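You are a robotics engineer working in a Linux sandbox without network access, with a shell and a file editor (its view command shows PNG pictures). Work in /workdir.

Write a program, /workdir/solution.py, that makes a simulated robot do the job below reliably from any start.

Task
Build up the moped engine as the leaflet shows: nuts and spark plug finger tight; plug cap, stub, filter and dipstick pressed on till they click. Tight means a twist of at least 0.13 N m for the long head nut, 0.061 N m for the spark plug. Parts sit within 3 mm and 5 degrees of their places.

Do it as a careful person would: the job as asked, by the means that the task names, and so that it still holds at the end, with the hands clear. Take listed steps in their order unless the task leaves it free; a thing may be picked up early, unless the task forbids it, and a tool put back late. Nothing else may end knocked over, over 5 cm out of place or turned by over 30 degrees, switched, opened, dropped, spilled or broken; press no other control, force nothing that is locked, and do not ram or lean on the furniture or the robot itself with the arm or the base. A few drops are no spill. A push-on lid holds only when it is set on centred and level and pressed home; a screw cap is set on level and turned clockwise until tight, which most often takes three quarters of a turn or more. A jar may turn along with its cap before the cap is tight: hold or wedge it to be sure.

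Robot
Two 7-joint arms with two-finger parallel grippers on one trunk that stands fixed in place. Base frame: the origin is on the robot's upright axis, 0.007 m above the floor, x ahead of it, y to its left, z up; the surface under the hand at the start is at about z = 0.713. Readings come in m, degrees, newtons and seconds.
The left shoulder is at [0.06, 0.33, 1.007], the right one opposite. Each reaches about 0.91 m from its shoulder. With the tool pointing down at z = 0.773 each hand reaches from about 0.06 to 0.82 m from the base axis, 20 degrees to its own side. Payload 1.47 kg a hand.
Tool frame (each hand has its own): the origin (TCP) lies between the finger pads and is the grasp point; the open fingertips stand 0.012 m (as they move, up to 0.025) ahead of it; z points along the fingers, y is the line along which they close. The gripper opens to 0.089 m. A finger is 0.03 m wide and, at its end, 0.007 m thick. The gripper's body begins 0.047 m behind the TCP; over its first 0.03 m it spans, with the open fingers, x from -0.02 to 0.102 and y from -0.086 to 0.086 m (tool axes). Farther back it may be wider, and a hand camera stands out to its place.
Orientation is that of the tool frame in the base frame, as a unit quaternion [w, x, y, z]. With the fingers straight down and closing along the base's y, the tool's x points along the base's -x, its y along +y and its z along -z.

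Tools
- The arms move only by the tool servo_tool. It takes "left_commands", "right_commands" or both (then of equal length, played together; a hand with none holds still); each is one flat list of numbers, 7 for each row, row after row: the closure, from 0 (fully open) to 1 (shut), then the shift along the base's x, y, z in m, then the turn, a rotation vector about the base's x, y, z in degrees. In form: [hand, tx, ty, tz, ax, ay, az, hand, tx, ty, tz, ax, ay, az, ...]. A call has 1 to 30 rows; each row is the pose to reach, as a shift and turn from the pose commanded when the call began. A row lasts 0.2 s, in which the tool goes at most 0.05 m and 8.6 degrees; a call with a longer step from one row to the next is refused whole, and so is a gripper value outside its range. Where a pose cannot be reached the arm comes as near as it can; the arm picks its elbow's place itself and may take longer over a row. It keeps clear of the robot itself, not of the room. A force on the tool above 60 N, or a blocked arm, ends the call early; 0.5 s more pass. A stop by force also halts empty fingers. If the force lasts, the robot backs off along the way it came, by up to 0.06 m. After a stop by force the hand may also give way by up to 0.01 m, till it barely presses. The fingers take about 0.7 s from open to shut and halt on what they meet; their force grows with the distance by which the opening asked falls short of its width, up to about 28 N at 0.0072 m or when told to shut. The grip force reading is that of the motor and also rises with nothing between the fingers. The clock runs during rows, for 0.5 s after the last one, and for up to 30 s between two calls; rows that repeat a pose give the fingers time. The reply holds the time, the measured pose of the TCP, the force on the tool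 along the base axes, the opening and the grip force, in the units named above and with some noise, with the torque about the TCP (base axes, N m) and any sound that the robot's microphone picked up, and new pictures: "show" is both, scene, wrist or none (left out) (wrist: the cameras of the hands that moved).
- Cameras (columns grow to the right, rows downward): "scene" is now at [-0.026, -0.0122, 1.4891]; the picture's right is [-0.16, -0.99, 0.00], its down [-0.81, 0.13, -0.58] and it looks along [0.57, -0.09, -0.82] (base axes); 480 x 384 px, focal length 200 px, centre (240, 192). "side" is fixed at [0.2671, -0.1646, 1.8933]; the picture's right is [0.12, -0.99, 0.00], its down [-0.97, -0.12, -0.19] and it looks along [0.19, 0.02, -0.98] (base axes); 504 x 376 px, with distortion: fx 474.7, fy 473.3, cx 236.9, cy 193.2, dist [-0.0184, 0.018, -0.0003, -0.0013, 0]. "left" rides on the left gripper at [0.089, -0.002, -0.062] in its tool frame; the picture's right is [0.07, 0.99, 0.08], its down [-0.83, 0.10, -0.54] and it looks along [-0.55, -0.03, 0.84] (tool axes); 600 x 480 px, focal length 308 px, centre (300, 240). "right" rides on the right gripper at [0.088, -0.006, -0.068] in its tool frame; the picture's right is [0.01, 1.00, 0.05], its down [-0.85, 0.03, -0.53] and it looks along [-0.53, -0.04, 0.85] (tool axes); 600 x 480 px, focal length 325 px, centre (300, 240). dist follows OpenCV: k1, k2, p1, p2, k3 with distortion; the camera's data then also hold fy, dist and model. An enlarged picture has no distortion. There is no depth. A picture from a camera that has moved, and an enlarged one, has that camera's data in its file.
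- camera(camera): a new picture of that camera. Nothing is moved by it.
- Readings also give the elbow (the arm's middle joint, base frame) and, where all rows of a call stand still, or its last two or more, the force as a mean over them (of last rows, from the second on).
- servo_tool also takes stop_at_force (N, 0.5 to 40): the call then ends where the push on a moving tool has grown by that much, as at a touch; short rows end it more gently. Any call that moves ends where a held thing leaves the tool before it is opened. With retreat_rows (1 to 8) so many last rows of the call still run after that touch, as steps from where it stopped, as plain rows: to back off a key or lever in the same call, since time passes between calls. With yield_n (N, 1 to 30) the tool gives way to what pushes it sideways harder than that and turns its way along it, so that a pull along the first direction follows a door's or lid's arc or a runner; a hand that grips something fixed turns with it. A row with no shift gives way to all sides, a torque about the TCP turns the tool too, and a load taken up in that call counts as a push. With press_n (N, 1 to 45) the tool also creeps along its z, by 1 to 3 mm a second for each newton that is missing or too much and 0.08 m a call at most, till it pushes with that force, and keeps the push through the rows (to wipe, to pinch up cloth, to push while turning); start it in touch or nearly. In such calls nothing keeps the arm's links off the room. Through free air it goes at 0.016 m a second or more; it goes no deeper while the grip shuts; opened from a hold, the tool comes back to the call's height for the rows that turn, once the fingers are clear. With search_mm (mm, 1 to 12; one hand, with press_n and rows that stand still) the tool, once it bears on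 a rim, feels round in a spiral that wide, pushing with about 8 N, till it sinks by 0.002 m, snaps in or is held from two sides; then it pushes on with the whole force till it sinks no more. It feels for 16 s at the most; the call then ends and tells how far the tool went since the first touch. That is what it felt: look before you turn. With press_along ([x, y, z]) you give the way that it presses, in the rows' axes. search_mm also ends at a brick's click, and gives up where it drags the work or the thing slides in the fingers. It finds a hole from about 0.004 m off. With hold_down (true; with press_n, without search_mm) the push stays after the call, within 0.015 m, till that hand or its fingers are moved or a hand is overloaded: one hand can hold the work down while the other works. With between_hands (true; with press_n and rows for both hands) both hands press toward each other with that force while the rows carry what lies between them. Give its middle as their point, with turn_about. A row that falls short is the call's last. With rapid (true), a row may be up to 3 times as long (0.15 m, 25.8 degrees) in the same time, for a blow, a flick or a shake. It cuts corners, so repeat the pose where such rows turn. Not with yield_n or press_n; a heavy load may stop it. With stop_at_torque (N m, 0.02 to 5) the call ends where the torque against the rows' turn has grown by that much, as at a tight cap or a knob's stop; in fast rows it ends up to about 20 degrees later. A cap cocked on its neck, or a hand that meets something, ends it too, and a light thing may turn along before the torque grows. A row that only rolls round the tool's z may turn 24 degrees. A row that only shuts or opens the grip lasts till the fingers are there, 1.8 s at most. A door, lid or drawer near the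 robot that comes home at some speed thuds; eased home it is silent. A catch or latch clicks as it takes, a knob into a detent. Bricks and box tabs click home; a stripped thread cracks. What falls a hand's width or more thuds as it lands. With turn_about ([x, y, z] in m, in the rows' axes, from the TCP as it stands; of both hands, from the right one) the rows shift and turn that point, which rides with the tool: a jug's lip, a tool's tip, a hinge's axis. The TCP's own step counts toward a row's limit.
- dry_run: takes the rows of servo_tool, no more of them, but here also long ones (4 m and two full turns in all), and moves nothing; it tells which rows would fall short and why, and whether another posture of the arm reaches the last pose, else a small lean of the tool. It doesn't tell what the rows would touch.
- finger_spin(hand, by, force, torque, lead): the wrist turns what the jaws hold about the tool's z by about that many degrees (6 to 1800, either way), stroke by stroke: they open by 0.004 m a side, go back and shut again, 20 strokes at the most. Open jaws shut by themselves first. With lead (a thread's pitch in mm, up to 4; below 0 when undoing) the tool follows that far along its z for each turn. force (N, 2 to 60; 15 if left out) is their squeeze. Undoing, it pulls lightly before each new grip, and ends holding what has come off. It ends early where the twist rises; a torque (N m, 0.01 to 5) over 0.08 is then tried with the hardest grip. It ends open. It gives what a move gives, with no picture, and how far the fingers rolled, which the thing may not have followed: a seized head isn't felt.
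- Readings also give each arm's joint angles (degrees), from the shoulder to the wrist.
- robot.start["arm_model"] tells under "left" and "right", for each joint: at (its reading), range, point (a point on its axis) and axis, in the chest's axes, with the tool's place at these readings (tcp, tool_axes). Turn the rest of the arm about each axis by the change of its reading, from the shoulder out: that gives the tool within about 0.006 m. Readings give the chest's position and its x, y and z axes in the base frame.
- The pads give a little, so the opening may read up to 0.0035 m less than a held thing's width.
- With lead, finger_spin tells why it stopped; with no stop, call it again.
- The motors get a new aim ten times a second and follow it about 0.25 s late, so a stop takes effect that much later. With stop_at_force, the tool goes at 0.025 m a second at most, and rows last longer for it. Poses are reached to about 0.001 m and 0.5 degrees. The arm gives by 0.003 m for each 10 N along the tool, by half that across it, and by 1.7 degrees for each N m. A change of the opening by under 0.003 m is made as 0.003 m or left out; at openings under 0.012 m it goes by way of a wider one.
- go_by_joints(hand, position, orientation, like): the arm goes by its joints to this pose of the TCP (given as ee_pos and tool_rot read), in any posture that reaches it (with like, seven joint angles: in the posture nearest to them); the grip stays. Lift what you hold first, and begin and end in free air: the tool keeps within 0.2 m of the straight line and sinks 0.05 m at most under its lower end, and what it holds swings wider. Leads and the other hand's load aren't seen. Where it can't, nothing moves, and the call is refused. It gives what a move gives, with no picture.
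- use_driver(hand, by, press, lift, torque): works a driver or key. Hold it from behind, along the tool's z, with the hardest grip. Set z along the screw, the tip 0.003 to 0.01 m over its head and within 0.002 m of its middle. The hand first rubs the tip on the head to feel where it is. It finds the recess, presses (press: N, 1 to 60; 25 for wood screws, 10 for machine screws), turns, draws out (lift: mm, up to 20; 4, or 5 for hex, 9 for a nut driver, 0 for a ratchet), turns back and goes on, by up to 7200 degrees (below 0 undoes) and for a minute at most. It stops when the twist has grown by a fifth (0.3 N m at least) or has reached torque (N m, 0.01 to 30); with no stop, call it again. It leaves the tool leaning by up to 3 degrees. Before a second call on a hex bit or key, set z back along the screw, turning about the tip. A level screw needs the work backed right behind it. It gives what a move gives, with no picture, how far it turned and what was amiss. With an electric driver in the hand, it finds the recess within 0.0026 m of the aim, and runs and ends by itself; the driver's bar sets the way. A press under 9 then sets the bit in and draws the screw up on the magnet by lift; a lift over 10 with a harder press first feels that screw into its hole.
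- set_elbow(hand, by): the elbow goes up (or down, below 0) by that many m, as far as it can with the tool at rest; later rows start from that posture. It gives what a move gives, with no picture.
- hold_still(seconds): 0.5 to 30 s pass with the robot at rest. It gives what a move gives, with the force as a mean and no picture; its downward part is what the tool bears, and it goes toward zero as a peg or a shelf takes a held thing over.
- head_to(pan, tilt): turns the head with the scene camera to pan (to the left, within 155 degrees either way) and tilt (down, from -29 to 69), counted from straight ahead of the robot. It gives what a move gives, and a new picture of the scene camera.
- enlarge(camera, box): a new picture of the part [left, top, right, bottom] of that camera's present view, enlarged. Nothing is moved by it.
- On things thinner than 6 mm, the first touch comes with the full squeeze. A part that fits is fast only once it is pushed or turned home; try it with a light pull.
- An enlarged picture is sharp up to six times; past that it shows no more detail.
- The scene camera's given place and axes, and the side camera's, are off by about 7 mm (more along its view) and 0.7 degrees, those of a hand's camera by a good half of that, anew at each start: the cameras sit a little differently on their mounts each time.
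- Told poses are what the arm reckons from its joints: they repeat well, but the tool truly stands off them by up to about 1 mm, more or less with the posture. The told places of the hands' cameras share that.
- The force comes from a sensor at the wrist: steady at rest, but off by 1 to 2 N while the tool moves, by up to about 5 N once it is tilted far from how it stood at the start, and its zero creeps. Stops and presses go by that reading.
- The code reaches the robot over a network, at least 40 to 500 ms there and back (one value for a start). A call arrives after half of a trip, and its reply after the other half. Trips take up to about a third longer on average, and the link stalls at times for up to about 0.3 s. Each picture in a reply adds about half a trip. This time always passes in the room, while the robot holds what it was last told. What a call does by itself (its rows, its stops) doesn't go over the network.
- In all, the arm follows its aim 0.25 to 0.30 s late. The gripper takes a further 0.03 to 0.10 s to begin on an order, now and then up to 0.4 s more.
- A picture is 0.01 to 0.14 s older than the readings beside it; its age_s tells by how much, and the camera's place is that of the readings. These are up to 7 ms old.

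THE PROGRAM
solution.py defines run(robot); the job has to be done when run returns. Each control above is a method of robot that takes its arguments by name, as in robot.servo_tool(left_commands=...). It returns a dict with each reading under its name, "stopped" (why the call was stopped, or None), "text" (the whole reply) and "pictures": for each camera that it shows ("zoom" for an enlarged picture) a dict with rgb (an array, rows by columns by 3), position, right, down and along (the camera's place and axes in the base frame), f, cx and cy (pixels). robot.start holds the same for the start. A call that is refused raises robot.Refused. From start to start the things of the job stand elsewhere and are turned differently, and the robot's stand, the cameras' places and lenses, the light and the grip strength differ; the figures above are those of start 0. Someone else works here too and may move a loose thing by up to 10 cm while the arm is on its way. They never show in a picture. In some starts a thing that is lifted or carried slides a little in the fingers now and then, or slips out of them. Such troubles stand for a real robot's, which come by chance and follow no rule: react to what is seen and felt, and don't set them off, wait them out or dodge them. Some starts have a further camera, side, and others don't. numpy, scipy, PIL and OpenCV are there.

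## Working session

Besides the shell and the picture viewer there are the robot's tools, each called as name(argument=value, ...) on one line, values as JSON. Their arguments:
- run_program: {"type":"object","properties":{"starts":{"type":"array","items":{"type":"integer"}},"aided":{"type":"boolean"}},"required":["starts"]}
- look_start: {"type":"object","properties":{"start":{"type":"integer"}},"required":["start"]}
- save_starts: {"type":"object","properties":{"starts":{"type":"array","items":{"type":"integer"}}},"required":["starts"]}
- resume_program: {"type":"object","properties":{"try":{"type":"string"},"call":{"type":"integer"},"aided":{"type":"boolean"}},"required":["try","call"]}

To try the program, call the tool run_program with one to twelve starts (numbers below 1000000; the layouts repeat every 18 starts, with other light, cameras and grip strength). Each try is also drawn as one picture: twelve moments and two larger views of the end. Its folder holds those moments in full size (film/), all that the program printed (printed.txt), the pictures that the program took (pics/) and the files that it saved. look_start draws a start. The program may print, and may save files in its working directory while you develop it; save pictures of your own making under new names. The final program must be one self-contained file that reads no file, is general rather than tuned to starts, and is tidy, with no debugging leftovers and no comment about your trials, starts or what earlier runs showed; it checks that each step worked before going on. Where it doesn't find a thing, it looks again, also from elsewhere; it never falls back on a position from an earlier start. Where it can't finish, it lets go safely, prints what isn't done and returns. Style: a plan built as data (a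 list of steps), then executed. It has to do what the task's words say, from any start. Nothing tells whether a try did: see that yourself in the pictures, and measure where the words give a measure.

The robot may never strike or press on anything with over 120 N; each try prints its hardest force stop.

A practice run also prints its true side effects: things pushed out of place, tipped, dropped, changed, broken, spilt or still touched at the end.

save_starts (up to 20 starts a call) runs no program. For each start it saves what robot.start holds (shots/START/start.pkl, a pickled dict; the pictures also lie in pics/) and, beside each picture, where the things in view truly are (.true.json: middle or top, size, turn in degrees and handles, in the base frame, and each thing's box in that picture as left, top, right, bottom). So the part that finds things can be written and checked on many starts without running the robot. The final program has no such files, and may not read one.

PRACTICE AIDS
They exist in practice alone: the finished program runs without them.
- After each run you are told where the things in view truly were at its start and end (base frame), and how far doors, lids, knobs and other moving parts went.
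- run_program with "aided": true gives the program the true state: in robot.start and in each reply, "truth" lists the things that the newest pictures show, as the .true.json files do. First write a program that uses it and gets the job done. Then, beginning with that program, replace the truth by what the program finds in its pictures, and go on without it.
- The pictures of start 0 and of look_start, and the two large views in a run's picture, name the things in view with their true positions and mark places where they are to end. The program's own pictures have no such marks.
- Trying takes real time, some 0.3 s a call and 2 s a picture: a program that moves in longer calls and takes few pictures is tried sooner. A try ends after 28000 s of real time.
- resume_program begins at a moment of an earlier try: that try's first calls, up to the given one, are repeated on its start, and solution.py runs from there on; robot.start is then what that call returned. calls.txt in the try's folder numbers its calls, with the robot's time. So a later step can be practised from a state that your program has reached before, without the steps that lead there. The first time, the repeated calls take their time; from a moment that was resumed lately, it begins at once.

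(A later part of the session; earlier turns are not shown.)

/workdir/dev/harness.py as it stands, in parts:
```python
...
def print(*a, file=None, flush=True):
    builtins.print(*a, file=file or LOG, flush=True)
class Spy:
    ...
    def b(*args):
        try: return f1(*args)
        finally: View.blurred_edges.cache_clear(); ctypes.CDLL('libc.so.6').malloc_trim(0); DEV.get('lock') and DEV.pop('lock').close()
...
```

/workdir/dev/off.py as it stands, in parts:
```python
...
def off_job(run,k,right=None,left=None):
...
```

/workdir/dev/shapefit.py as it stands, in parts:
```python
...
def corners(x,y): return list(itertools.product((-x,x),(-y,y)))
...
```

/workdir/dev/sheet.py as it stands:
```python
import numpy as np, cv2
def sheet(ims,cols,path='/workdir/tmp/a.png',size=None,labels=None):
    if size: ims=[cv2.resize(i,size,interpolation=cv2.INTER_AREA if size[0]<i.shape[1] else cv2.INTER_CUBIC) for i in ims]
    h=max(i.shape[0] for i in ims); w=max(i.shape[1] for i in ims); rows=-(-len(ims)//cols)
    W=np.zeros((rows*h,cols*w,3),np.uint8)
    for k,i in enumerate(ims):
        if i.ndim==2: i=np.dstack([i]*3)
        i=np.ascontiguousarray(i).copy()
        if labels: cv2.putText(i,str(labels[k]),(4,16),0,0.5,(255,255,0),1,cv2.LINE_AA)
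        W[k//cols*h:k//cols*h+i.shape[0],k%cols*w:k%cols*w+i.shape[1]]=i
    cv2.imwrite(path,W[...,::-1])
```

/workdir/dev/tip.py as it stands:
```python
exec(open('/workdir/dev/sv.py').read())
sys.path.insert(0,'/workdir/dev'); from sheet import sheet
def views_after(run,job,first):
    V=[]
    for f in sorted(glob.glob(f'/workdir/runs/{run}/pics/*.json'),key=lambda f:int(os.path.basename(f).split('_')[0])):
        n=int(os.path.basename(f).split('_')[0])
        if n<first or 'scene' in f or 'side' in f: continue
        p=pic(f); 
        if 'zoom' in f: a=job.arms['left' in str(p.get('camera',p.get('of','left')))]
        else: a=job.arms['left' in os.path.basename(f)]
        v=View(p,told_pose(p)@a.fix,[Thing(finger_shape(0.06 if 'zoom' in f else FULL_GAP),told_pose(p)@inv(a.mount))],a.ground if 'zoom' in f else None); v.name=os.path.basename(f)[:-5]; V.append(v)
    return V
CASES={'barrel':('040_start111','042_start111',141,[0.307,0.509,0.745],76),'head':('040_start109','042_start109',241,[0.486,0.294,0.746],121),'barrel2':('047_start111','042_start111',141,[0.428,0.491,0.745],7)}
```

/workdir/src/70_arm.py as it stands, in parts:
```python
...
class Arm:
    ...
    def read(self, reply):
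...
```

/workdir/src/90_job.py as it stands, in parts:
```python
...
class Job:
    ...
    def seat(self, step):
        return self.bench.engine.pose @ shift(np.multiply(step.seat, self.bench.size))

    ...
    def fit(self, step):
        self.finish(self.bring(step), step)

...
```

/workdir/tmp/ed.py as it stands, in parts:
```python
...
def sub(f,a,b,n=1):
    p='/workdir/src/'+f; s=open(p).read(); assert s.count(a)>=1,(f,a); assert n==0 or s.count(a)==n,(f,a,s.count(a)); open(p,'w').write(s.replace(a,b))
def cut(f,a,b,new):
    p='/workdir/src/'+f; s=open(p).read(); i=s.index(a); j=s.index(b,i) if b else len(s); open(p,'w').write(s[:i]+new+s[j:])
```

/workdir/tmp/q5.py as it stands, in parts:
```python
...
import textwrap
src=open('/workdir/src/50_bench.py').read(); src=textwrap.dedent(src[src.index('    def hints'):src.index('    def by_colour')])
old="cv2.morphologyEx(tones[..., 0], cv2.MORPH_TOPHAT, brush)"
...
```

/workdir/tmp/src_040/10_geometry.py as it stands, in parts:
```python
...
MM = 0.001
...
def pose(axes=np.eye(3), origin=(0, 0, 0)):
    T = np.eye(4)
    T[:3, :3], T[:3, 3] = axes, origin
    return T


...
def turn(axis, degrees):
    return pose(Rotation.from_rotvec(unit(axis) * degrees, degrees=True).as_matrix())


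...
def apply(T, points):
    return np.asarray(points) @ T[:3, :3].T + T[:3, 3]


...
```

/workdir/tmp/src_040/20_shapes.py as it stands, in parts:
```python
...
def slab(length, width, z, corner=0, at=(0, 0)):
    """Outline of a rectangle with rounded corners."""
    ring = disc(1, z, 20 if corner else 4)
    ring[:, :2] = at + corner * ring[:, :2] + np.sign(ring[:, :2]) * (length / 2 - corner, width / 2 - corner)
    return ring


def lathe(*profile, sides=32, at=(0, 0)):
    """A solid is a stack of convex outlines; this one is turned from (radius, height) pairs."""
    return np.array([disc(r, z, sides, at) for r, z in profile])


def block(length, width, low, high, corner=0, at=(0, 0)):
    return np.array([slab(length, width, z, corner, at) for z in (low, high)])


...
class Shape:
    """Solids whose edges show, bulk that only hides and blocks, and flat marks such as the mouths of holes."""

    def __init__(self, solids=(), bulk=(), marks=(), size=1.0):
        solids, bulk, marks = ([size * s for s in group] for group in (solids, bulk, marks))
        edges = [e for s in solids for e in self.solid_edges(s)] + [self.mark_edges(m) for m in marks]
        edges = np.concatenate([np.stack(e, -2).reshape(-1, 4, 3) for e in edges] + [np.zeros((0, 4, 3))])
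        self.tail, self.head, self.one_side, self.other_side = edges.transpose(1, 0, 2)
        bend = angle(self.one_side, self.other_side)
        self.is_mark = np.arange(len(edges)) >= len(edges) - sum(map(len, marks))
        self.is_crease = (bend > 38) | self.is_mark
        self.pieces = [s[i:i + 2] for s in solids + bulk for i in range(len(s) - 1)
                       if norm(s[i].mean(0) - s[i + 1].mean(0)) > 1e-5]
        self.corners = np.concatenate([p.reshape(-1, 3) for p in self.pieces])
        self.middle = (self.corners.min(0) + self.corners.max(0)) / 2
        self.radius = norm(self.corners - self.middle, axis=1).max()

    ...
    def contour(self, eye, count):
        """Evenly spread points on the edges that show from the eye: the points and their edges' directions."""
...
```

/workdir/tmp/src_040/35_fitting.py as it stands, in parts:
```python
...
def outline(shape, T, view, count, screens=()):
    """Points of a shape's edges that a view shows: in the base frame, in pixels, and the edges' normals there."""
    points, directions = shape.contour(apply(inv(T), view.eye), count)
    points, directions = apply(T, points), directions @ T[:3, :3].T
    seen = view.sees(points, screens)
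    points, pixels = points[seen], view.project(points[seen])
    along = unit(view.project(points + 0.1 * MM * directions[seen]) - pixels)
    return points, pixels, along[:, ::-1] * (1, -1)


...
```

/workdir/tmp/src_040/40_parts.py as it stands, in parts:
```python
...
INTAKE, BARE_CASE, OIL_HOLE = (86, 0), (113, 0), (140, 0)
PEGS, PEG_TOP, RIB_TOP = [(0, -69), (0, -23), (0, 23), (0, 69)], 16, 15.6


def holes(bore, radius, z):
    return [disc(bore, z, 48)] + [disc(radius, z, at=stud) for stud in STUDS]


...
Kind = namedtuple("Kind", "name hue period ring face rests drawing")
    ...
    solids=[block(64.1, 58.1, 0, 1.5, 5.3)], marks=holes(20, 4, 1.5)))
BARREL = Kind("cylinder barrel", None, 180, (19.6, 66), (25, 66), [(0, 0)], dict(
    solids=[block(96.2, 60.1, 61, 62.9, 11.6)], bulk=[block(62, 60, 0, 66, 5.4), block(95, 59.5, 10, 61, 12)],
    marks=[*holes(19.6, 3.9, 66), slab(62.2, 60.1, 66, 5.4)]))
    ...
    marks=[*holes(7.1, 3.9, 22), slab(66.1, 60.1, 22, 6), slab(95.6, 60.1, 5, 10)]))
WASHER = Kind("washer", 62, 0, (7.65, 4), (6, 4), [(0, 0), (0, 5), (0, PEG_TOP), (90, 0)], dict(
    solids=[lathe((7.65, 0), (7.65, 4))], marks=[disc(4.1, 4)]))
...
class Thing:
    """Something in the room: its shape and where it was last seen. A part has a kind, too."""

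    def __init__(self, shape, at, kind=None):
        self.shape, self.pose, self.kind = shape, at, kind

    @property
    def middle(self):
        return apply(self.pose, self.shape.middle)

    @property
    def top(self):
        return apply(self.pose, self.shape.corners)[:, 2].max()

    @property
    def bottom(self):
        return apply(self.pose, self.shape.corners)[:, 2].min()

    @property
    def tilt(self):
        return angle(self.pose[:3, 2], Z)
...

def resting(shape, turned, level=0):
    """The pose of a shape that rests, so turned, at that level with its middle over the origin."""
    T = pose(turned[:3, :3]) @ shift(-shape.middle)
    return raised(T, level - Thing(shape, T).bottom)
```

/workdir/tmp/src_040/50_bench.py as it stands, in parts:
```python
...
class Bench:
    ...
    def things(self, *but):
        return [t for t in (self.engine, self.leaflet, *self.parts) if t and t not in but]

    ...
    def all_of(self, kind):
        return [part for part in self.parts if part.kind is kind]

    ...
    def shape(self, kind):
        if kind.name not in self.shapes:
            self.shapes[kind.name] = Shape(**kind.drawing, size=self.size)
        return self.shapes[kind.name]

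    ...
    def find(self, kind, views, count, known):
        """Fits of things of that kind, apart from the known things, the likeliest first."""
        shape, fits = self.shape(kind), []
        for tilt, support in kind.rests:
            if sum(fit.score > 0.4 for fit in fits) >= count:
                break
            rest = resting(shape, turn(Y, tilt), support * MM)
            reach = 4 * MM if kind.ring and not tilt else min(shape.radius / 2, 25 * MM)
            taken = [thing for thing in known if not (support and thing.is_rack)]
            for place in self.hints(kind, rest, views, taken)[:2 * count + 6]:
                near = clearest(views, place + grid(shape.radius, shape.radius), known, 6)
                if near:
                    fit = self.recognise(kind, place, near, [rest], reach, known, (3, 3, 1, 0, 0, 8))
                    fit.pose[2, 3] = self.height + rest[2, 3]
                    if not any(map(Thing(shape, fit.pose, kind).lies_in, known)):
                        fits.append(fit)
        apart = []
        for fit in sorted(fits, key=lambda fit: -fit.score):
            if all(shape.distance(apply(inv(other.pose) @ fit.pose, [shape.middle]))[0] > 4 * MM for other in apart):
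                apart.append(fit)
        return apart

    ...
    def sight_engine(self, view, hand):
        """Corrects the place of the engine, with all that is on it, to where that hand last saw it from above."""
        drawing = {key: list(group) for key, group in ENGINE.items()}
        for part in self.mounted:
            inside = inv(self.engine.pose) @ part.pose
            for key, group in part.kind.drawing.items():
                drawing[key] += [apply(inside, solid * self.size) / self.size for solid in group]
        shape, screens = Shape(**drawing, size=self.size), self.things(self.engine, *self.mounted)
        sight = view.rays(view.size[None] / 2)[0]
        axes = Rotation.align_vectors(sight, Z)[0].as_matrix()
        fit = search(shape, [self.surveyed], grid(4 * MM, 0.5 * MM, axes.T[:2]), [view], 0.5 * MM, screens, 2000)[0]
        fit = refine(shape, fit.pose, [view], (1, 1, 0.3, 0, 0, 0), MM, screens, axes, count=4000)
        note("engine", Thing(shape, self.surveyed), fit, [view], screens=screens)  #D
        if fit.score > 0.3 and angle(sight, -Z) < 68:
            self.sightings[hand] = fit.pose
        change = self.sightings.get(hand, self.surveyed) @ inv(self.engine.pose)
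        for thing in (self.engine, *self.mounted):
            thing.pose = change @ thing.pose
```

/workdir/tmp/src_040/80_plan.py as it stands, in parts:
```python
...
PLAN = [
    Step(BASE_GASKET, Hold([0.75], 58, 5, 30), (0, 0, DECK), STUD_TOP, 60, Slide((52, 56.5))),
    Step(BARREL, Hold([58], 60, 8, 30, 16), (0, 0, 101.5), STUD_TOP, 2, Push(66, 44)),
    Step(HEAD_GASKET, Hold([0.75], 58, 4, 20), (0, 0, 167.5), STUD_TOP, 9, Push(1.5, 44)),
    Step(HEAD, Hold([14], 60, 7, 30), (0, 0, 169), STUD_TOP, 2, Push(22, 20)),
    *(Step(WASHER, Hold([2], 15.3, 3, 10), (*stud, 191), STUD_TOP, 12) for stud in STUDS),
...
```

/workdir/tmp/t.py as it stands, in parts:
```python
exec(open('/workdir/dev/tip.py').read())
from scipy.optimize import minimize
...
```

```bash
cd /workdir && cat dev/harness.py dev/off.py dev/t_tumble.py; ls runs | tail -20; df -h . | tail -1
```

```text
import pickle, base64, zlib, time, traceback, io
np.set_printoptions(suppress=True, linewidth=200, precision=4)
DEV = dict(n=0, t=0, k=0, t0=time.time())
import builtins
LOG = open('log.txt', 'w')
def print(*a, file=None, flush=True):
    builtins.print(*a, file=file or LOG, flush=True)
class Spy:
    def __init__(self, robot): self._r = robot; self.start = robot.start; self.Refused = robot.Refused; self.log = open('spy.txt', 'w')
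    def __getattr__(self, name):
        f = getattr(self._r, name)
        def g(**kw):
            DEV['n'] += 1
            try: r = f(**kw)
            except self._r.Refused as ex:
                print(f"  [{DEV['n']}] {name} REFUSED {ex}", np.round(kw.get('like', 0)), [a.joints.round() for a in DEV['job'].arms]); DEV['n'] -= 1; raise
            DEV['t'] = r.get('time_s', DEV['t']); DEV['truth'] = r.get('truth') or DEV.get('truth')
            h = kw.get('hand') or ('left' if 'left_commands' in kw else 'right')
            short = {k: (np.round(v[-7:], 4).tolist(), len(v) // 7) if k.endswith('commands') else np.round(v, 3).tolist() if isinstance(v, list) else v for k, v in kw.items()}
            std = ('text', 'pictures', 'truth', 'time_s', 'chest position', 'chest axes', 'head pan, tilt')
            extra = {k: v for k, v in r.items() if k not in std and not k.startswith(('left_', 'right_', 'stopped ')) and 'joints allow' not in k and k != 'stops so far' and v is not None}
            own = {k[len(h) + 1:]: v for k, v in r.items() if k.startswith(h + '_') and 'elbow' not in k}
            print(DEV['n'], DEV['t'], name, short, '->', own, extra, file=self.log, flush=True)
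            if name not in ('camera', 'enlarge', 'head_to') and extra: print(f"  [{DEV['n']}]", ' | '.join(f"{'' if k == 'stopped' else k + ': '}{str(v).split('; the commanded')[0]}" for k, v in extra.items()).replace('the force on the tool changed by as much as was asked', 'F').replace('stopped in ', '').replace('it sank and bears again, or is held from two sides', 'SANK').replace(f'the {h} tool went since the first touch', 'went').replace('the twist at the wrist rose to the torque asked for', 'TIGHT'))
            if name == 'go_by_joints' and abs(np.array(kw['like']) - own['joint angles']).max() > 12: print('  POSTURE', short['like'], own['joint angles'])
            return r
        return g
def note(tag, thing, fit, views, frame=np.eye(4), screens=None):
    DEV['k'] += 1; name = f"n{DEV['n']:04d}_{DEV['k']:03d}_{tag}"
    if fit is not None:
        d = (apply(fit.pose, thing.shape.middle) - thing.middle) @ frame[:3, :3] / MM
        print(f"  {name} {fit.score:.2f}", d.round(1), (turn_between(thing.pose, fit.pose) @ frame[:3, :3]).round(1) if tag == 'grip' else round(angle(fit.pose[:3, 2], Z), 1) if tag == 'after' else '')
    v = views[-1]; im = np.ascontiguousarray(v.rgb).copy()
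    for T, col in ((thing.pose, (255, 0, 255)),) + (((fit.pose, (0, 255, 0)),) if fit is not None else ()):
        for u, w in outline(thing.shape, T, v, 2500 if thing.kind is None else 400, DEV['job'].bench.things(thing) if screens is None else screens)[1]: im[int(w), int(u)] = col
    cv2.imwrite(name + '.jpg', im[..., ::-1], [1, 92])
    pickle.dump(dict(tag=tag, kind=thing.kind and thing.kind.name, pose=thing.pose, fit=fit and tuple(fit), frame=frame, size=DEV['job'].bench.size,
                     things=[(t.kind and t.kind.name, t.pose) for t in DEV['job'].bench.things(thing)], engine=DEV['job'].bench.engine.pose, truth=DEV.get('truth'), mounted=[(t.kind.name, t.pose) for t in DEV['job'].bench.mounted],
                     views=[dict(rgb=x.rgb, f=x.f, cx=x.centre[0], cy=x.centre[1], camera=x.camera, tool=x.screens[0].pose, gap=2 * abs(x.screens[0].shape.corners[:8, 1]).min()) for x in views]), open(name + '.pkl', 'wb'))
def save_state(job, tag):
    b = job.bench
    def th(t, drawing): return (t.shape.radius / Shape(**drawing).radius, t.pose)
    st = dict(grounds=[a.ground for a in job.arms], parked=[a.parked for a in job.arms], sightings=b.sightings, size=b.size, table=b.table.pose, engine=b.engine.pose, surveyed=b.surveyed, leaflet=th(b.leaflet, LEAFLET), parts=[(p.kind.name, *th(p, p.kind.drawing)) for p in b.parts],
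              mounted=[b.parts.index(p) for p in job.bench.mounted], arms=[(a.mount, a.fix, a.closure, a.eye, a.lens['f'], vars(a.chain)) for a in job.arms], n=DEV['n'])
    pickle.dump(st, open(f'state_{tag}.pkl', 'wb'))
def load_state(robot, st):
    K = {k.name: k for k in globals().values() if isinstance(k, Kind)}
    job = Job.__new__(Job); job.robot = robot; b = job.bench = Bench(); b.size = st['size']; b.surveyed = st.get('surveyed', st['engine'])
    b.table, b.walls = Thing(Shape(**TABLE, size=MM), st['table']), Thing(Shape(**WALLS, size=MM), st['table'])
    b.engine, b.leaflet = Thing(Shape(**ENGINE, size=b.size), st['engine']), Thing(Shape(**LEAFLET, size=st['leaflet'][0]), st['leaflet'][1])
    b.parts = [Thing(Shape(**K[n].drawing, size=s), T, K[n]) for n, s, T in st['parts']]
    job.bench.mounted = [b.parts[k] for k in st['mounted']]; job.arms = []; DEV['n'] = st['n']; r = robot.hold_still(seconds=0.5)
    for name, (mount, fix, cl, eye, f, chain) in zip(('right', 'left'), st['arms']):
        a = Arm.__new__(Arm); a.robot, a.bench, a.name, a.side = robot, b, name, 1 if name == 'left' else -1
        a.chain = Chain.__new__(Chain); vars(a.chain).update(chain); a.read(r); a.lens = dict(rgb=np.zeros((480, 600, 3), 'u1'), f=f, cx=300, cy=240)
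        a.mounts, a.fix, a.eye, a.closure, a.held, a.grip = [mount] * 20, fix, eye, cl, None, None; a.aim = a.tool; a.ground = st.get("grounds", [None] * 2)[len(job.arms)]; a.parked = st['parked'][len(job.arms)] if 'parked' in st else a.bulk(); job.arms.append(a)
    job.arms[0].other, job.arms[1].other = job.arms[::-1]
    job.last, job.setbacks, job.rest, job.searched = job.arms[0], 0, None, []; b.sightings = st.get('sightings', {}); b.racks = [p for p in b.parts if p.is_rack]
    return job
def begin(robot):
    robot = Spy(robot)
    if STATE: job = DEV['job'] = load_state(robot, pickle.loads(zlib.decompress(base64.b64decode(STATE))))
    else:
        job = DEV['job'] = Job(robot); job.persist(job.survey); save_state(job, 0)
        print('survey', DEV['n'], DEV['t'], round(job.bench.size / MM, 3), job.bench.engine.pose[:3, 3], len(job.bench.parts))
    return job
def steps(job, upto=99):
    for k in range(len(job.bench.mounted), min(upto, len(PLAN))):
        print(f"STEP {k} {PLAN[k].kind.name} call {DEV['n']} t {DEV['t']} real {time.time() - DEV['t0']:.0f}", flush=True)
        try: job.persist(job.fit, PLAN[k])
        except Trouble as ex:
            print('TROUBLE', ex, [f.name for f in traceback.extract_tb(ex.__traceback__)]); return False
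        except Exception:
            print('CRASH', traceback.format_exc()); return False
        save_state(job, k + 1)
    for arm in (job.last, job.last.other): arm.park()
    print('DONE', DEV['n'], DEV['t'])
    return True
import fcntl, ctypes, os
cv2.setNumThreads(1)
def _gate(first, last):
    f0, f1 = getattr(Bench, first), getattr(Job, last)
    def a(*args):
        if not DEV.get('lock'): DEV['lock'] = open(f'/tmp/gate{os.getpid() // 7 % 3}', 'w'); fcntl.flock(DEV['lock'], fcntl.LOCK_EX)
        return f0(*args)
    def b(*args):
        try: return f1(*args)
        finally: View.blurred_edges.cache_clear(); ctypes.CDLL('libc.so.6').malloc_trim(0); DEV.get('lock') and DEV.pop('lock').close()
    setattr(Bench, first, a); setattr(Job, last, b)
_gate('find_engine', 'survey')
"""offline job from a saved state"""
import glob,pickle,sys,time,os
exec(''.join(open(f).read() for f in sorted(glob.glob('/workdir/src/*.py'))))
os.chdir('/workdir/tmp'); STATE=None
exec(open('/workdir/dev/harness.py').read()); del print
def off_job(run,k,right=None,left=None):
    st=pickle.load(open(f'/workdir/runs/{run}/state_{k}.pkl','rb'))
    class R:
        class Refused(Exception): pass
        def hold_still(s,seconds):
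            d={}
            for h in('left','right'):
                d.update({h+'_joint angles':[3,-53,0,126.5,0,106.5,3],h+'_wrist_force':[0,0,0],h+'_torque':[0,0,0],h+'_finger_gap':.066,h+'_tool_rot':[0,1,0,0],h+'_ee_pos':[.24,.32 if h=='left' else -.32,1.15]})
            return d
    job=load_state(R(),st); DEV['job']=job
    for a,j in zip(job.arms,(right,left)):
        def swing(goal,a=a):
            a.joints=np.array(goal,float); a.aim=a.tool=a.chain.forward(a.joints[None])[0][0]; a.trail.append(a.joints.round())
        a.swing=swing; a.trail=[]
        if j is not None: a.swing(j)
    return job
"""offline: can each kind be got from each rest to its seat?"""
exec(open('/workdir/dev/sv.py').read())
rng=np.random.default_rng(1)
for run in sys.argv[1:]:
  for k in (7,11,12,13,14,15,16):
    step=PLAN[k]
    for tilt in sorted({t for t,_ in step.kind.rests}):
        job=off_job(run,k); b=job.bench
        L=[p for p in b.all_of(step.kind) if p not in b.mounted]
        if not L: continue
        part=L[0]
        part.pose=rng.choice(b.free_places(part,turn(Y,tilt))); out=[]
        job.locate=lambda kind: part
        def pick(arm,part,grasp,hold): arm.gap=hold.width*b.size; arm.held,arm.grip=part,inv(grasp)@part.pose
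        def put_down(arm,places):
            ways = [pick_way(raised(place, by) @ inv(arm.grip)) for by in (2 * MM, 10 * MM) for place in places]
            j, = job.easiest(arm.costs(ways, arm.gap + OPENING, [part]) + np.repeat([0, 1], len(places))); part.pose=places[j%len(places)]; arm.held=None
            out.append(f'low {(Thing(finger_shape(arm.gap),part.pose@inv(arm.grip)).bottom-b.height)/MM:.1f}')
        job.pick,job.put_down,job.insert=pick,put_down,lambda *a:None
        import builtins
        print=lambda *a: out.append(' '.join(map(str,a)).replace('np.float64',''))
        try: job.bring(step)
        except Trouble as e: out.append(str(e))
        builtins.print(step.kind.name,tilt,'; '.join(out),flush=True)
038_start98
039_start105
040_start108
040_start109
040_start111
040_start112
040_start113
040_start117
040_start118
040_start120
041_start109
042_start109
042_start111
042_start117
043_start117
044_start117
045_start117
046_start117
047_start111
048_start109
/dev/vda        252G   14G   68G  17% /
```

```bash
cd /workdir && cp -r src tmp/src_048 && cat > tmp/e1.py <<'EOF'
exec(open('/workdir/tmp/ed.py').read())
sub('20_shapes.py','''    """Solids whose edges show, bulk that only hides and blocks, and flat marks such as the mouths of holes."""

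    def __init__(self, solids=(), bulk=(), marks=(), size=1.0):
''','''    """Solids whose edges show, bulk that only hides and blocks, and flat marks such as the mouths of holes.

    A shape of which other edges show once it has tipped over has a second drawing for that.
    """

    def __init__(self, solids=(), bulk=(), marks=(), tipped=None, size=1.0):
        self.tipped = Shape(**tipped, size=size) if tipped else self
''')
sub('35_fitting.py','''    points, directions = shape.contour(apply(inv(T), view.eye), count)''','''    points, directions = (shape if T[2, 2] > 0.5 else shape.tipped).contour(apply(inv(T), view.eye), count)''')
cut('40_parts.py','BARREL = Kind','WASHER = Kind','''BARREL = Kind("cylinder barrel", None, 180, (19.6, 66), (25, 66), [(0, 0), (90, 0), (180, 0)], dict(
    solids=[block(96.2, 60.1, 61, 62.9, 11.6)], bulk=[block(62, 60, 0, 66, 5.4), block(95, 59.5, 10, 61, 12)],
    marks=[*holes(19.6, 3.9, 66), slab(62.2, 60.1, 66, 5.4)], tipped=dict(
        solids=[block(67.5, 60, 0, 8, 5.4), *BARREL_FINS, block(62, 60, 63, 66, 5.4)], bulk=[lathe((24, 6), (24, 63))],
        marks=[*holes(19.6, 3.9, 66), *(mouth[::-1] for mouth in holes(19.6, 3.9, 0))])))
HEAD = Kind("cylinder head", None, 180, (7, 22), (14, 22), [(0, 0), (90, 0), (180, 0)], dict(
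    solids=HEAD_FINS, bulk=[block(66, 60, 0, 22, 6), block(95.4, 60, 2, 5, 10)],
    marks=[*holes(7.1, 3.9, 22), slab(66.1, 60.1, 22, 6), slab(95.6, 60.1, 5, 10)], tipped=dict(
        solids=[block(95.6, 60, 0, 6, 10), block(66, 60, 11.5, 14, 6), block(66, 60, 19, 22, 6), *HEAD_FINS],
        bulk=[lathe((20, 6), (20, 19))], marks=[*holes(7.1, 3.9, 22), *(mouth[::-1] for mouth in holes(7.1, 3.9, 0))])))
''')
sub('40_parts.py','''PEGS, PEG_TOP, RIB_TOP = [(0, -69), (0, -23), (0, 23), (0, 69)], 16, 15.6
''','''PEGS, PEG_TOP, RIB_TOP = [(0, -69), (0, -23), (0, 23), (0, 69)], 16, 15.6
BARREL_FINS = [block(96, 60, z, z + 2.6, 11.6) for z in np.arange(13.4, 63, 6.7)]
HEAD_FINS = [block(2.3, w, 8, 32, at=(s * x, 0)) for s in (-1, 1) for x, w in ((36.5, 55), (41.5, 51), (46.5, 45.4))]
''')
sub('40_parts.py','''    @property
    def is_rack(self):''','''    @property
    def is_squat(self):
        """Whether it falls onto its base when it is let go half way over."""
        return self.shape.middle[2] < 0.6 * self.shape.corners[:, 1].max()

    @property
    def is_rack(self):''')
sub('40_parts.py','''def resting(shape, turned, level=0):''','''def attitudes(kind):
    """How such a thing may be turned at rest, and the height of what it is on. An oblong one has two sides to lie on."""
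    return [(turn(Y, tilt) @ turn(Z, spin), support) for tilt, support in kind.rests
            for spin in ((90, 0) if tilt == 90 and "tipped" in kind.drawing else (0,))]


def resting(shape, turned, level=0):''')
sub('50_bench.py','''        for tilt, support in kind.rests:
            if sum(fit.score > 0.4 for fit in fits) >= count:
                break
            rest = resting(shape, turn(Y, tilt), support * MM)
            reach = 4 * MM if kind.ring and not tilt else min(shape.radius / 2, 25 * MM)''','''        for turned, support in attitudes(kind):
            if sum(fit.score > 0.4 for fit in fits) >= count:
                break
            rest = resting(shape, turned, support * MM)
            reach = 4 * MM if kind.ring and rest[2, 2] > 0.999 else min(shape.radius / 2, 25 * MM)''')
sub('50_bench.py','''            for key, group in part.kind.drawing.items():
                drawing[key] += [apply(inside, solid * self.size) / self.size for solid in group]''','''            for key, group in drawing.items():
                group += [apply(inside, solid * self.size) / self.size for solid in part.kind.drawing.get(key, ())]''')
EOF
python tmp/e1.py && cat dev/sv.py && ls runs/040_start111/pics | tail -60 | tr '\n' ' '
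```

```text
"""survey views and bench of a run"""
exec(open('/workdir/dev/off.py').read())
import json
KINDS={k.name:k for k in globals().values() if isinstance(k,Kind)}
TRUE={'base gasket':'base gasket','cylinder barrel':'finned cylinder barrel','copper head gasket':'copper head gasket','cylinder head':'cylinder head','washer':'thick washer','head nut':'long head nut','spark plug':'spark plug','plug cap':'spark plug cap','intake stub':'intake stub','air filter':'air filter','dipstick':'oil dipstick','drilled block':'drilled wooden block','wooden cube':'dipstick block','peg board':'washer peg board','gasket rest':'gasket rest'}
def pic(f):
    d=json.load(open(f)); d['rgb']=cv2.imread(f[:-5]+'.png')[...,::-1].copy(); return d
def run_views(run,job,files):
    V=[]
    for f in files:
        a=job.arms['left' in os.path.basename(f)]; p=pic(f)
        V.append(View(p,told_pose(p)@a.fix,[Thing(finger_shape(FULL_GAP),told_pose(p)@inv(a.mount))]))
    return V
def survey_of(run):
    job=off_job(run,0); F=sorted(glob.glob(f'/workdir/runs/{run}/pics/*.json'),key=lambda f:int(os.path.basename(f).split('_')[0]))
    F=F[:min(k for k,f in enumerate(F) if 'zoom' in f)]
    return job,run_views(run,job,[f for f in F if ('left' in f or 'right' in f) and '/000_' not in f])
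def truth_of(run):
    s=int(run.split('start')[1])%18+18
    return pickle.load(open('/workdir/data/truths.pkl','rb'))[s]
RUNS=[r.split('/')[-2] for r in sorted(glob.glob('/workdir/runs/0*/state_0.pkl')) if r.split('/')[-2]>'025']
def load_note(f):
    d=pickle.load(open(f,'rb')); d['V']=[View(v,v['camera'],[Thing(finger_shape(round(v['gap'],4)),v['tool'])]) for v in d['views']]; return d
def arm_of(job,v): return min(job.arms,key=lambda a:norm(v.screens[0].pose@a.mount@a.fix-v.camera))
803_right.json 803_right.png 805_right.json 805_right.png 807_right.json 807_right.png 812_left.json 812_left.png 815_left.json 815_left.png 817_left.json 817_left.png 819_left.json 819_left.png 821_left.json 821_left.png 823_left.json 823_left.png 825_left.json 825_left.png 827_left.json 827_left.png 831_right.json 831_right.png 836_left.json 836_left.png 839_left.json 839_left.png 844_right.json 844_right.png 846_right.json 846_right.png 848_right.json 848_right.png 850_right.json 850_right.png 852_right.json 852_right.png 854_right.json 854_right.png 856_right.json 856_right.png 858_right.json 858_right.png 863_left.json 863_left.png 866_left.json 866_left.png 868_left.json 868_left.png 870_left.json 870_left.png 872_left.json 872_left.png 874_left.json 874_left.png 876_left.json 876_left.png 879_left.json 879_left.png 
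```

```bash
cd /workdir && cat > tmp/t1.py <<'EOF'
exec(open('/workdir/dev/tip.py').read())
for name,(run,st,_,mid,first) in CASES.items():
    job=off_job(st,0); b=job.bench; kind=HEAD if name=='head' else BARREL
    for step in PLAN[:3 if name=='head' else 1]:
        p=b.all_of(step.kind)[0]; p.pose=job.seat(step); b.mounted.append(p)
    b.parts.remove(b.all_of(kind)[0])
    V=views_after(run,job,first); print(name,[v.name for v in V[:40]])
    W=[v for v in V if 'zoom' not in v.name]
    for views in (W[:3],W[3:19],W[19:22]):
        if not views: continue
        t=time.time(); F=b.find(kind,views,2,b.things())
        print(' ',views[0].name,len(views),round(time.time()-t,1),[(round(float(f.score),2),apply(f.pose,b.shape(kind).middle).round(3).tolist(),f.pose[2,:3].round(1).tolist()) for f in F[:4]])
EOF
OMP_NUM_THREADS=1 python tmp/t1.py
```

```text
barrel ['090_zoom', '091_zoom', '096_zoom', '106_right', '108_right', '120_zoom', '127_zoom', '130_zoom', '141_zoom', '145_zoom', '149_right', '154_left', '157_left', '160_zoom', '163_zoom', '169_right', '172_right', '174_right', '177_right', '179_right', '181_right', '184_right', '186_right', '191_left', '195_left', '197_left', '199_left', '201_left', '203_left', '205_left', '208_left', '212_zoom', '216_zoom', '219_left', '223_left', '226_left', '229_zoom', '232_zoom', '236_zoom', '239_zoom']
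  106_right 3 12.2 [(0.78, [0.306, 0.509, 0.746], [-0.0, 1.0, 0.0]), (0.74, [0.378, 0.167, 0.749], [-0.0, 0.0, -1.0]), (0.35, [0.268, 0.528, 0.749], [-0.0, 0.0, -1.0]), (0.33, [0.569, 0.245, 0.749], [-0.0, 0.0, -1.0])]
  154_left 16 25.1 [(0.51, [0.307, 0.509, 0.746], [-0.0, 1.0, 0.0]), (0.29, [0.427, -0.054, 0.746], [-0.0, 1.0, 0.0]), (0.21, [0.511, 0.744, 0.749], [0.0, 0.0, 1.0]), (0.21, [0.372, -0.149, 0.746], [-0.0, 1.0, 0.0])]
  205_left 3 11.6 [(0.5, [0.312, 0.508, 0.746], [-0.0, 1.0, 0.0]), (0.22, [0.647, 0.11, 0.746], [-0.0, 1.0, 0.0]), (0.21, [0.372, 0.504, 0.749], [0.0, 0.0, 1.0]), (0.15, [0.648, 0.173, 0.746], [-0.0, 1.0, 0.0])]
head ['123_zoom', '132_zoom', '133_zoom', '138_zoom', '144_zoom', '149_zoom', '153_zoom', '156_zoom', '165_zoom', '166_zoom', '171_zoom', '176_zoom', '181_zoom', '185_zoom', '191_zoom', '205_zoom', '208_zoom', '211_zoom', '224_zoom', '227_zoom', '230_zoom', '241_zoom', '245_zoom', '249_right', '254_left', '257_left', '262_right', '266_right', '268_right', '270_right', '272_right', '274_right', '276_right', '278_right', '284_left', '288_left', '290_left', '292_left', '294_left', '296_left']
  249_right 3 13.9 [(0.71, [0.486, 0.293, 0.747], [-0.0, 1.0, 0.0]), (0.31, [0.533, -0.068, 0.733], [-0.0, 0.0, -1.0]), (0.3, [0.569, -0.005, 0.747], [-0.0, 1.0, 0.0]), (0.29, [0.662, 0.082, 0.766], [-1.0, 0.0, 0.0])]
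  262_right 16 28.8 [(0.71, [0.486, 0.295, 0.747], [-0.0, 1.0, 0.0]), (0.23, [0.519, 0.321, 0.733], [-0.0, 0.0, -1.0]), (0.14, [0.276, -0.245, 0.766], [-1.0, 0.0, 0.0]), (0.13, [0.842, -0.275, 0.733], [0.0, 0.0, 1.0])]
  305_left 3 13.3 [(0.79, [0.486, 0.295, 0.747], [-0.0, 1.0, 0.0]), (0.36, [0.365, -0.17, 0.733], [-0.0, 0.0, -1.0]), (0.32, [0.359, 0.175, 0.733], [-0.0, 0.0, -1.0]), (0.32, [0.172, 0.057, 0.766], [-1.0, 0.0, 0.0])]
barrel2 ['143_zoom', '147_zoom', '150_zoom', '155_zoom', '158_zoom', '161_zoom', '164_zoom', '168_zoom', '171_zoom', '175_zoom', '181_zoom', '193_zoom', '200_zoom']
```

```bash
cd /workdir && cat dev/show.py; P=runs/040_start111/pics; ls $P | grep png | sed -n 20,45p | tr '\n' ' '; python dev/show.py 3 500 $P/091_zoom.png $P/096_zoom.png $P/106_right.png $P/108_right.png $P/120_zoom.png $P/127_zoom.png
```

```text
"""show.py cols width files..."""
import sys,cv2; sys.path.insert(0,'/workdir/dev')
from sheet import sheet
c,w=int(sys.argv[1]),int(sys.argv[2]); F=sys.argv[3:]
sheet([cv2.imread(f)[...,::-1] for f in F],c,size=(w,w*4//5),labels=[f.split('start')[-1][:-4] for f in F])
048_left.png 051_left.png 053_left.png 069_zoom.png 075_zoom.png 090_zoom.png 091_zoom.png 096_zoom.png 106_right.png 108_right.png 120_zoom.png 127_zoom.png 130_zoom.png 141_zoom.png 145_zoom.png 149_right.png 154_left.png 157_left.png 160_zoom.png 163_zoom.png 169_right.png 172_right.png 174_right.png 177_right.png 179_right.png 181_right.png 
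```

View /workdir/tmp/a.png

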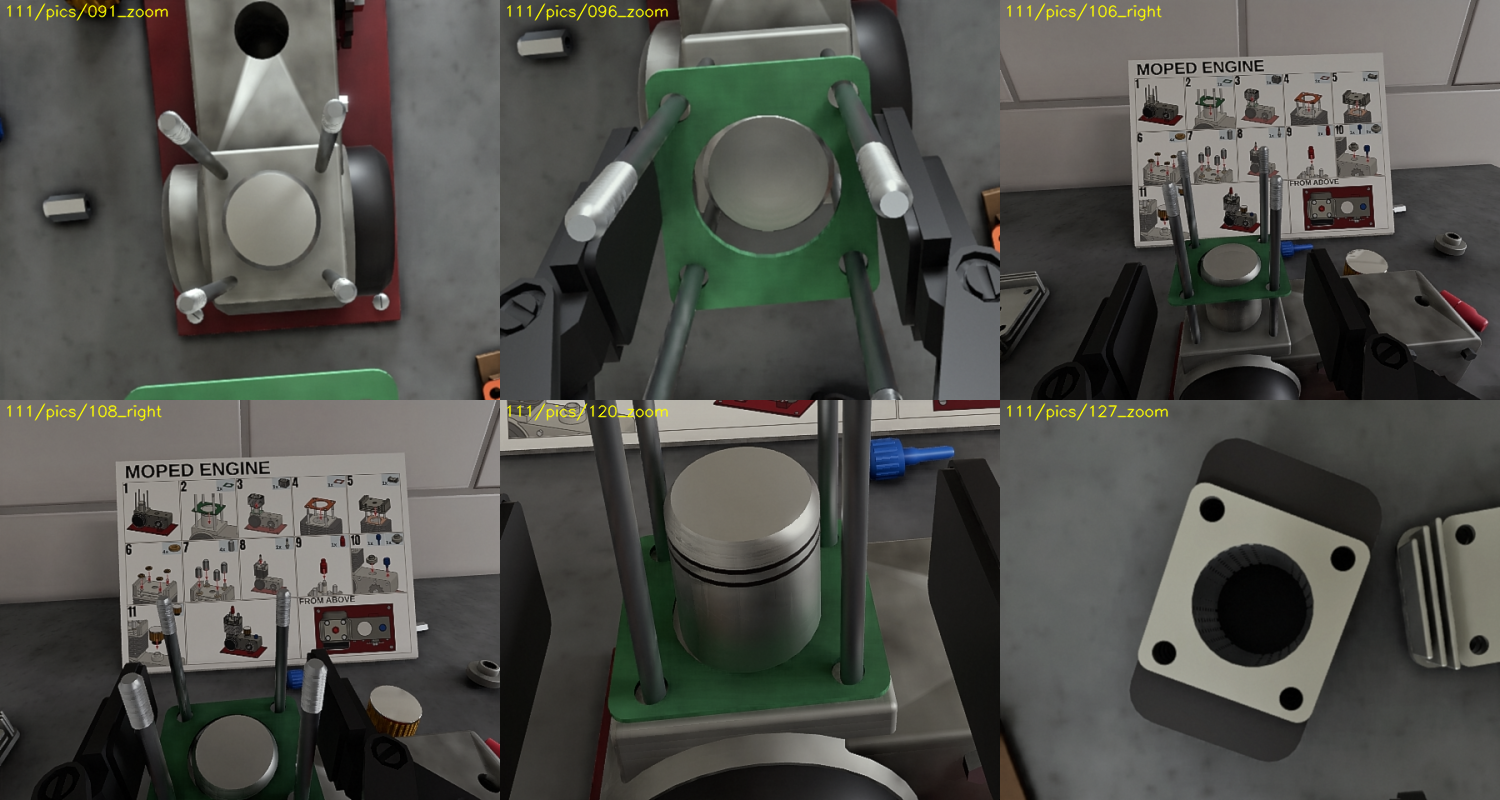

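```bash
cd /workdir && cat > tmp/t1.py <<'EOF'
exec(open('/workdir/dev/tip.py').read())
run,st,_,mid,first=CASES['barrel']
job=off_job(st,0); b=job.bench; kind=BARREL
print([(p.kind.name,p.middle.round(3).tolist()) for p in b.parts if p.kind in (BARREL,HEAD)])
b.parts.remove(b.all_of(kind)[0])
V=views_after(run,job,first); W=[v for v in V if 'zoom' not in v.name]
F=b.find(kind,W[:3],2,b.things()); ims=[]
for v in W[:3]:
    im=v.rgb.copy()
    for f,c in zip(F[:2],((0,255,0),(255,0,255))):
        P=outline(b.shape(kind),f.pose,v,900,b.things())[1]; print(v.name,len(P))
        for u,w in P: im[int(w),int(u)]=c
    ims.append(im)
sheet(ims,3,size=(600,480))
F=b.find(kind,W[2:5],2,b.things()); print([(round(float(f.score),2),apply(f.pose,b.shape(kind).middle).round(3).tolist(),f.pose[2,:3].round(1).tolist()) for f in F[:4]])
EOF
OMP_NUM_THREADS=1 python tmp/t1.py
```

```text
[('cylinder barrel', [0.438, 0.486, 0.749]), ('cylinder head', [0.549, 0.489, 0.732])]
106_right 0
106_right 0
108_right 0
108_right 0
149_right 618
149_right 240
[(0.71, [0.307, 0.509, 0.746], [-0.0, 1.0, 0.0]), (0.47, [0.244, 0.52, 0.749], [-0.0, 0.0, -1.0]), (0.38, [0.424, -0.064, 0.764], [-1.0, 0.0, 0.0]), (0.26, [0.35, -0.146, 0.749], [-0.0, 0.0, -1.0])]
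```

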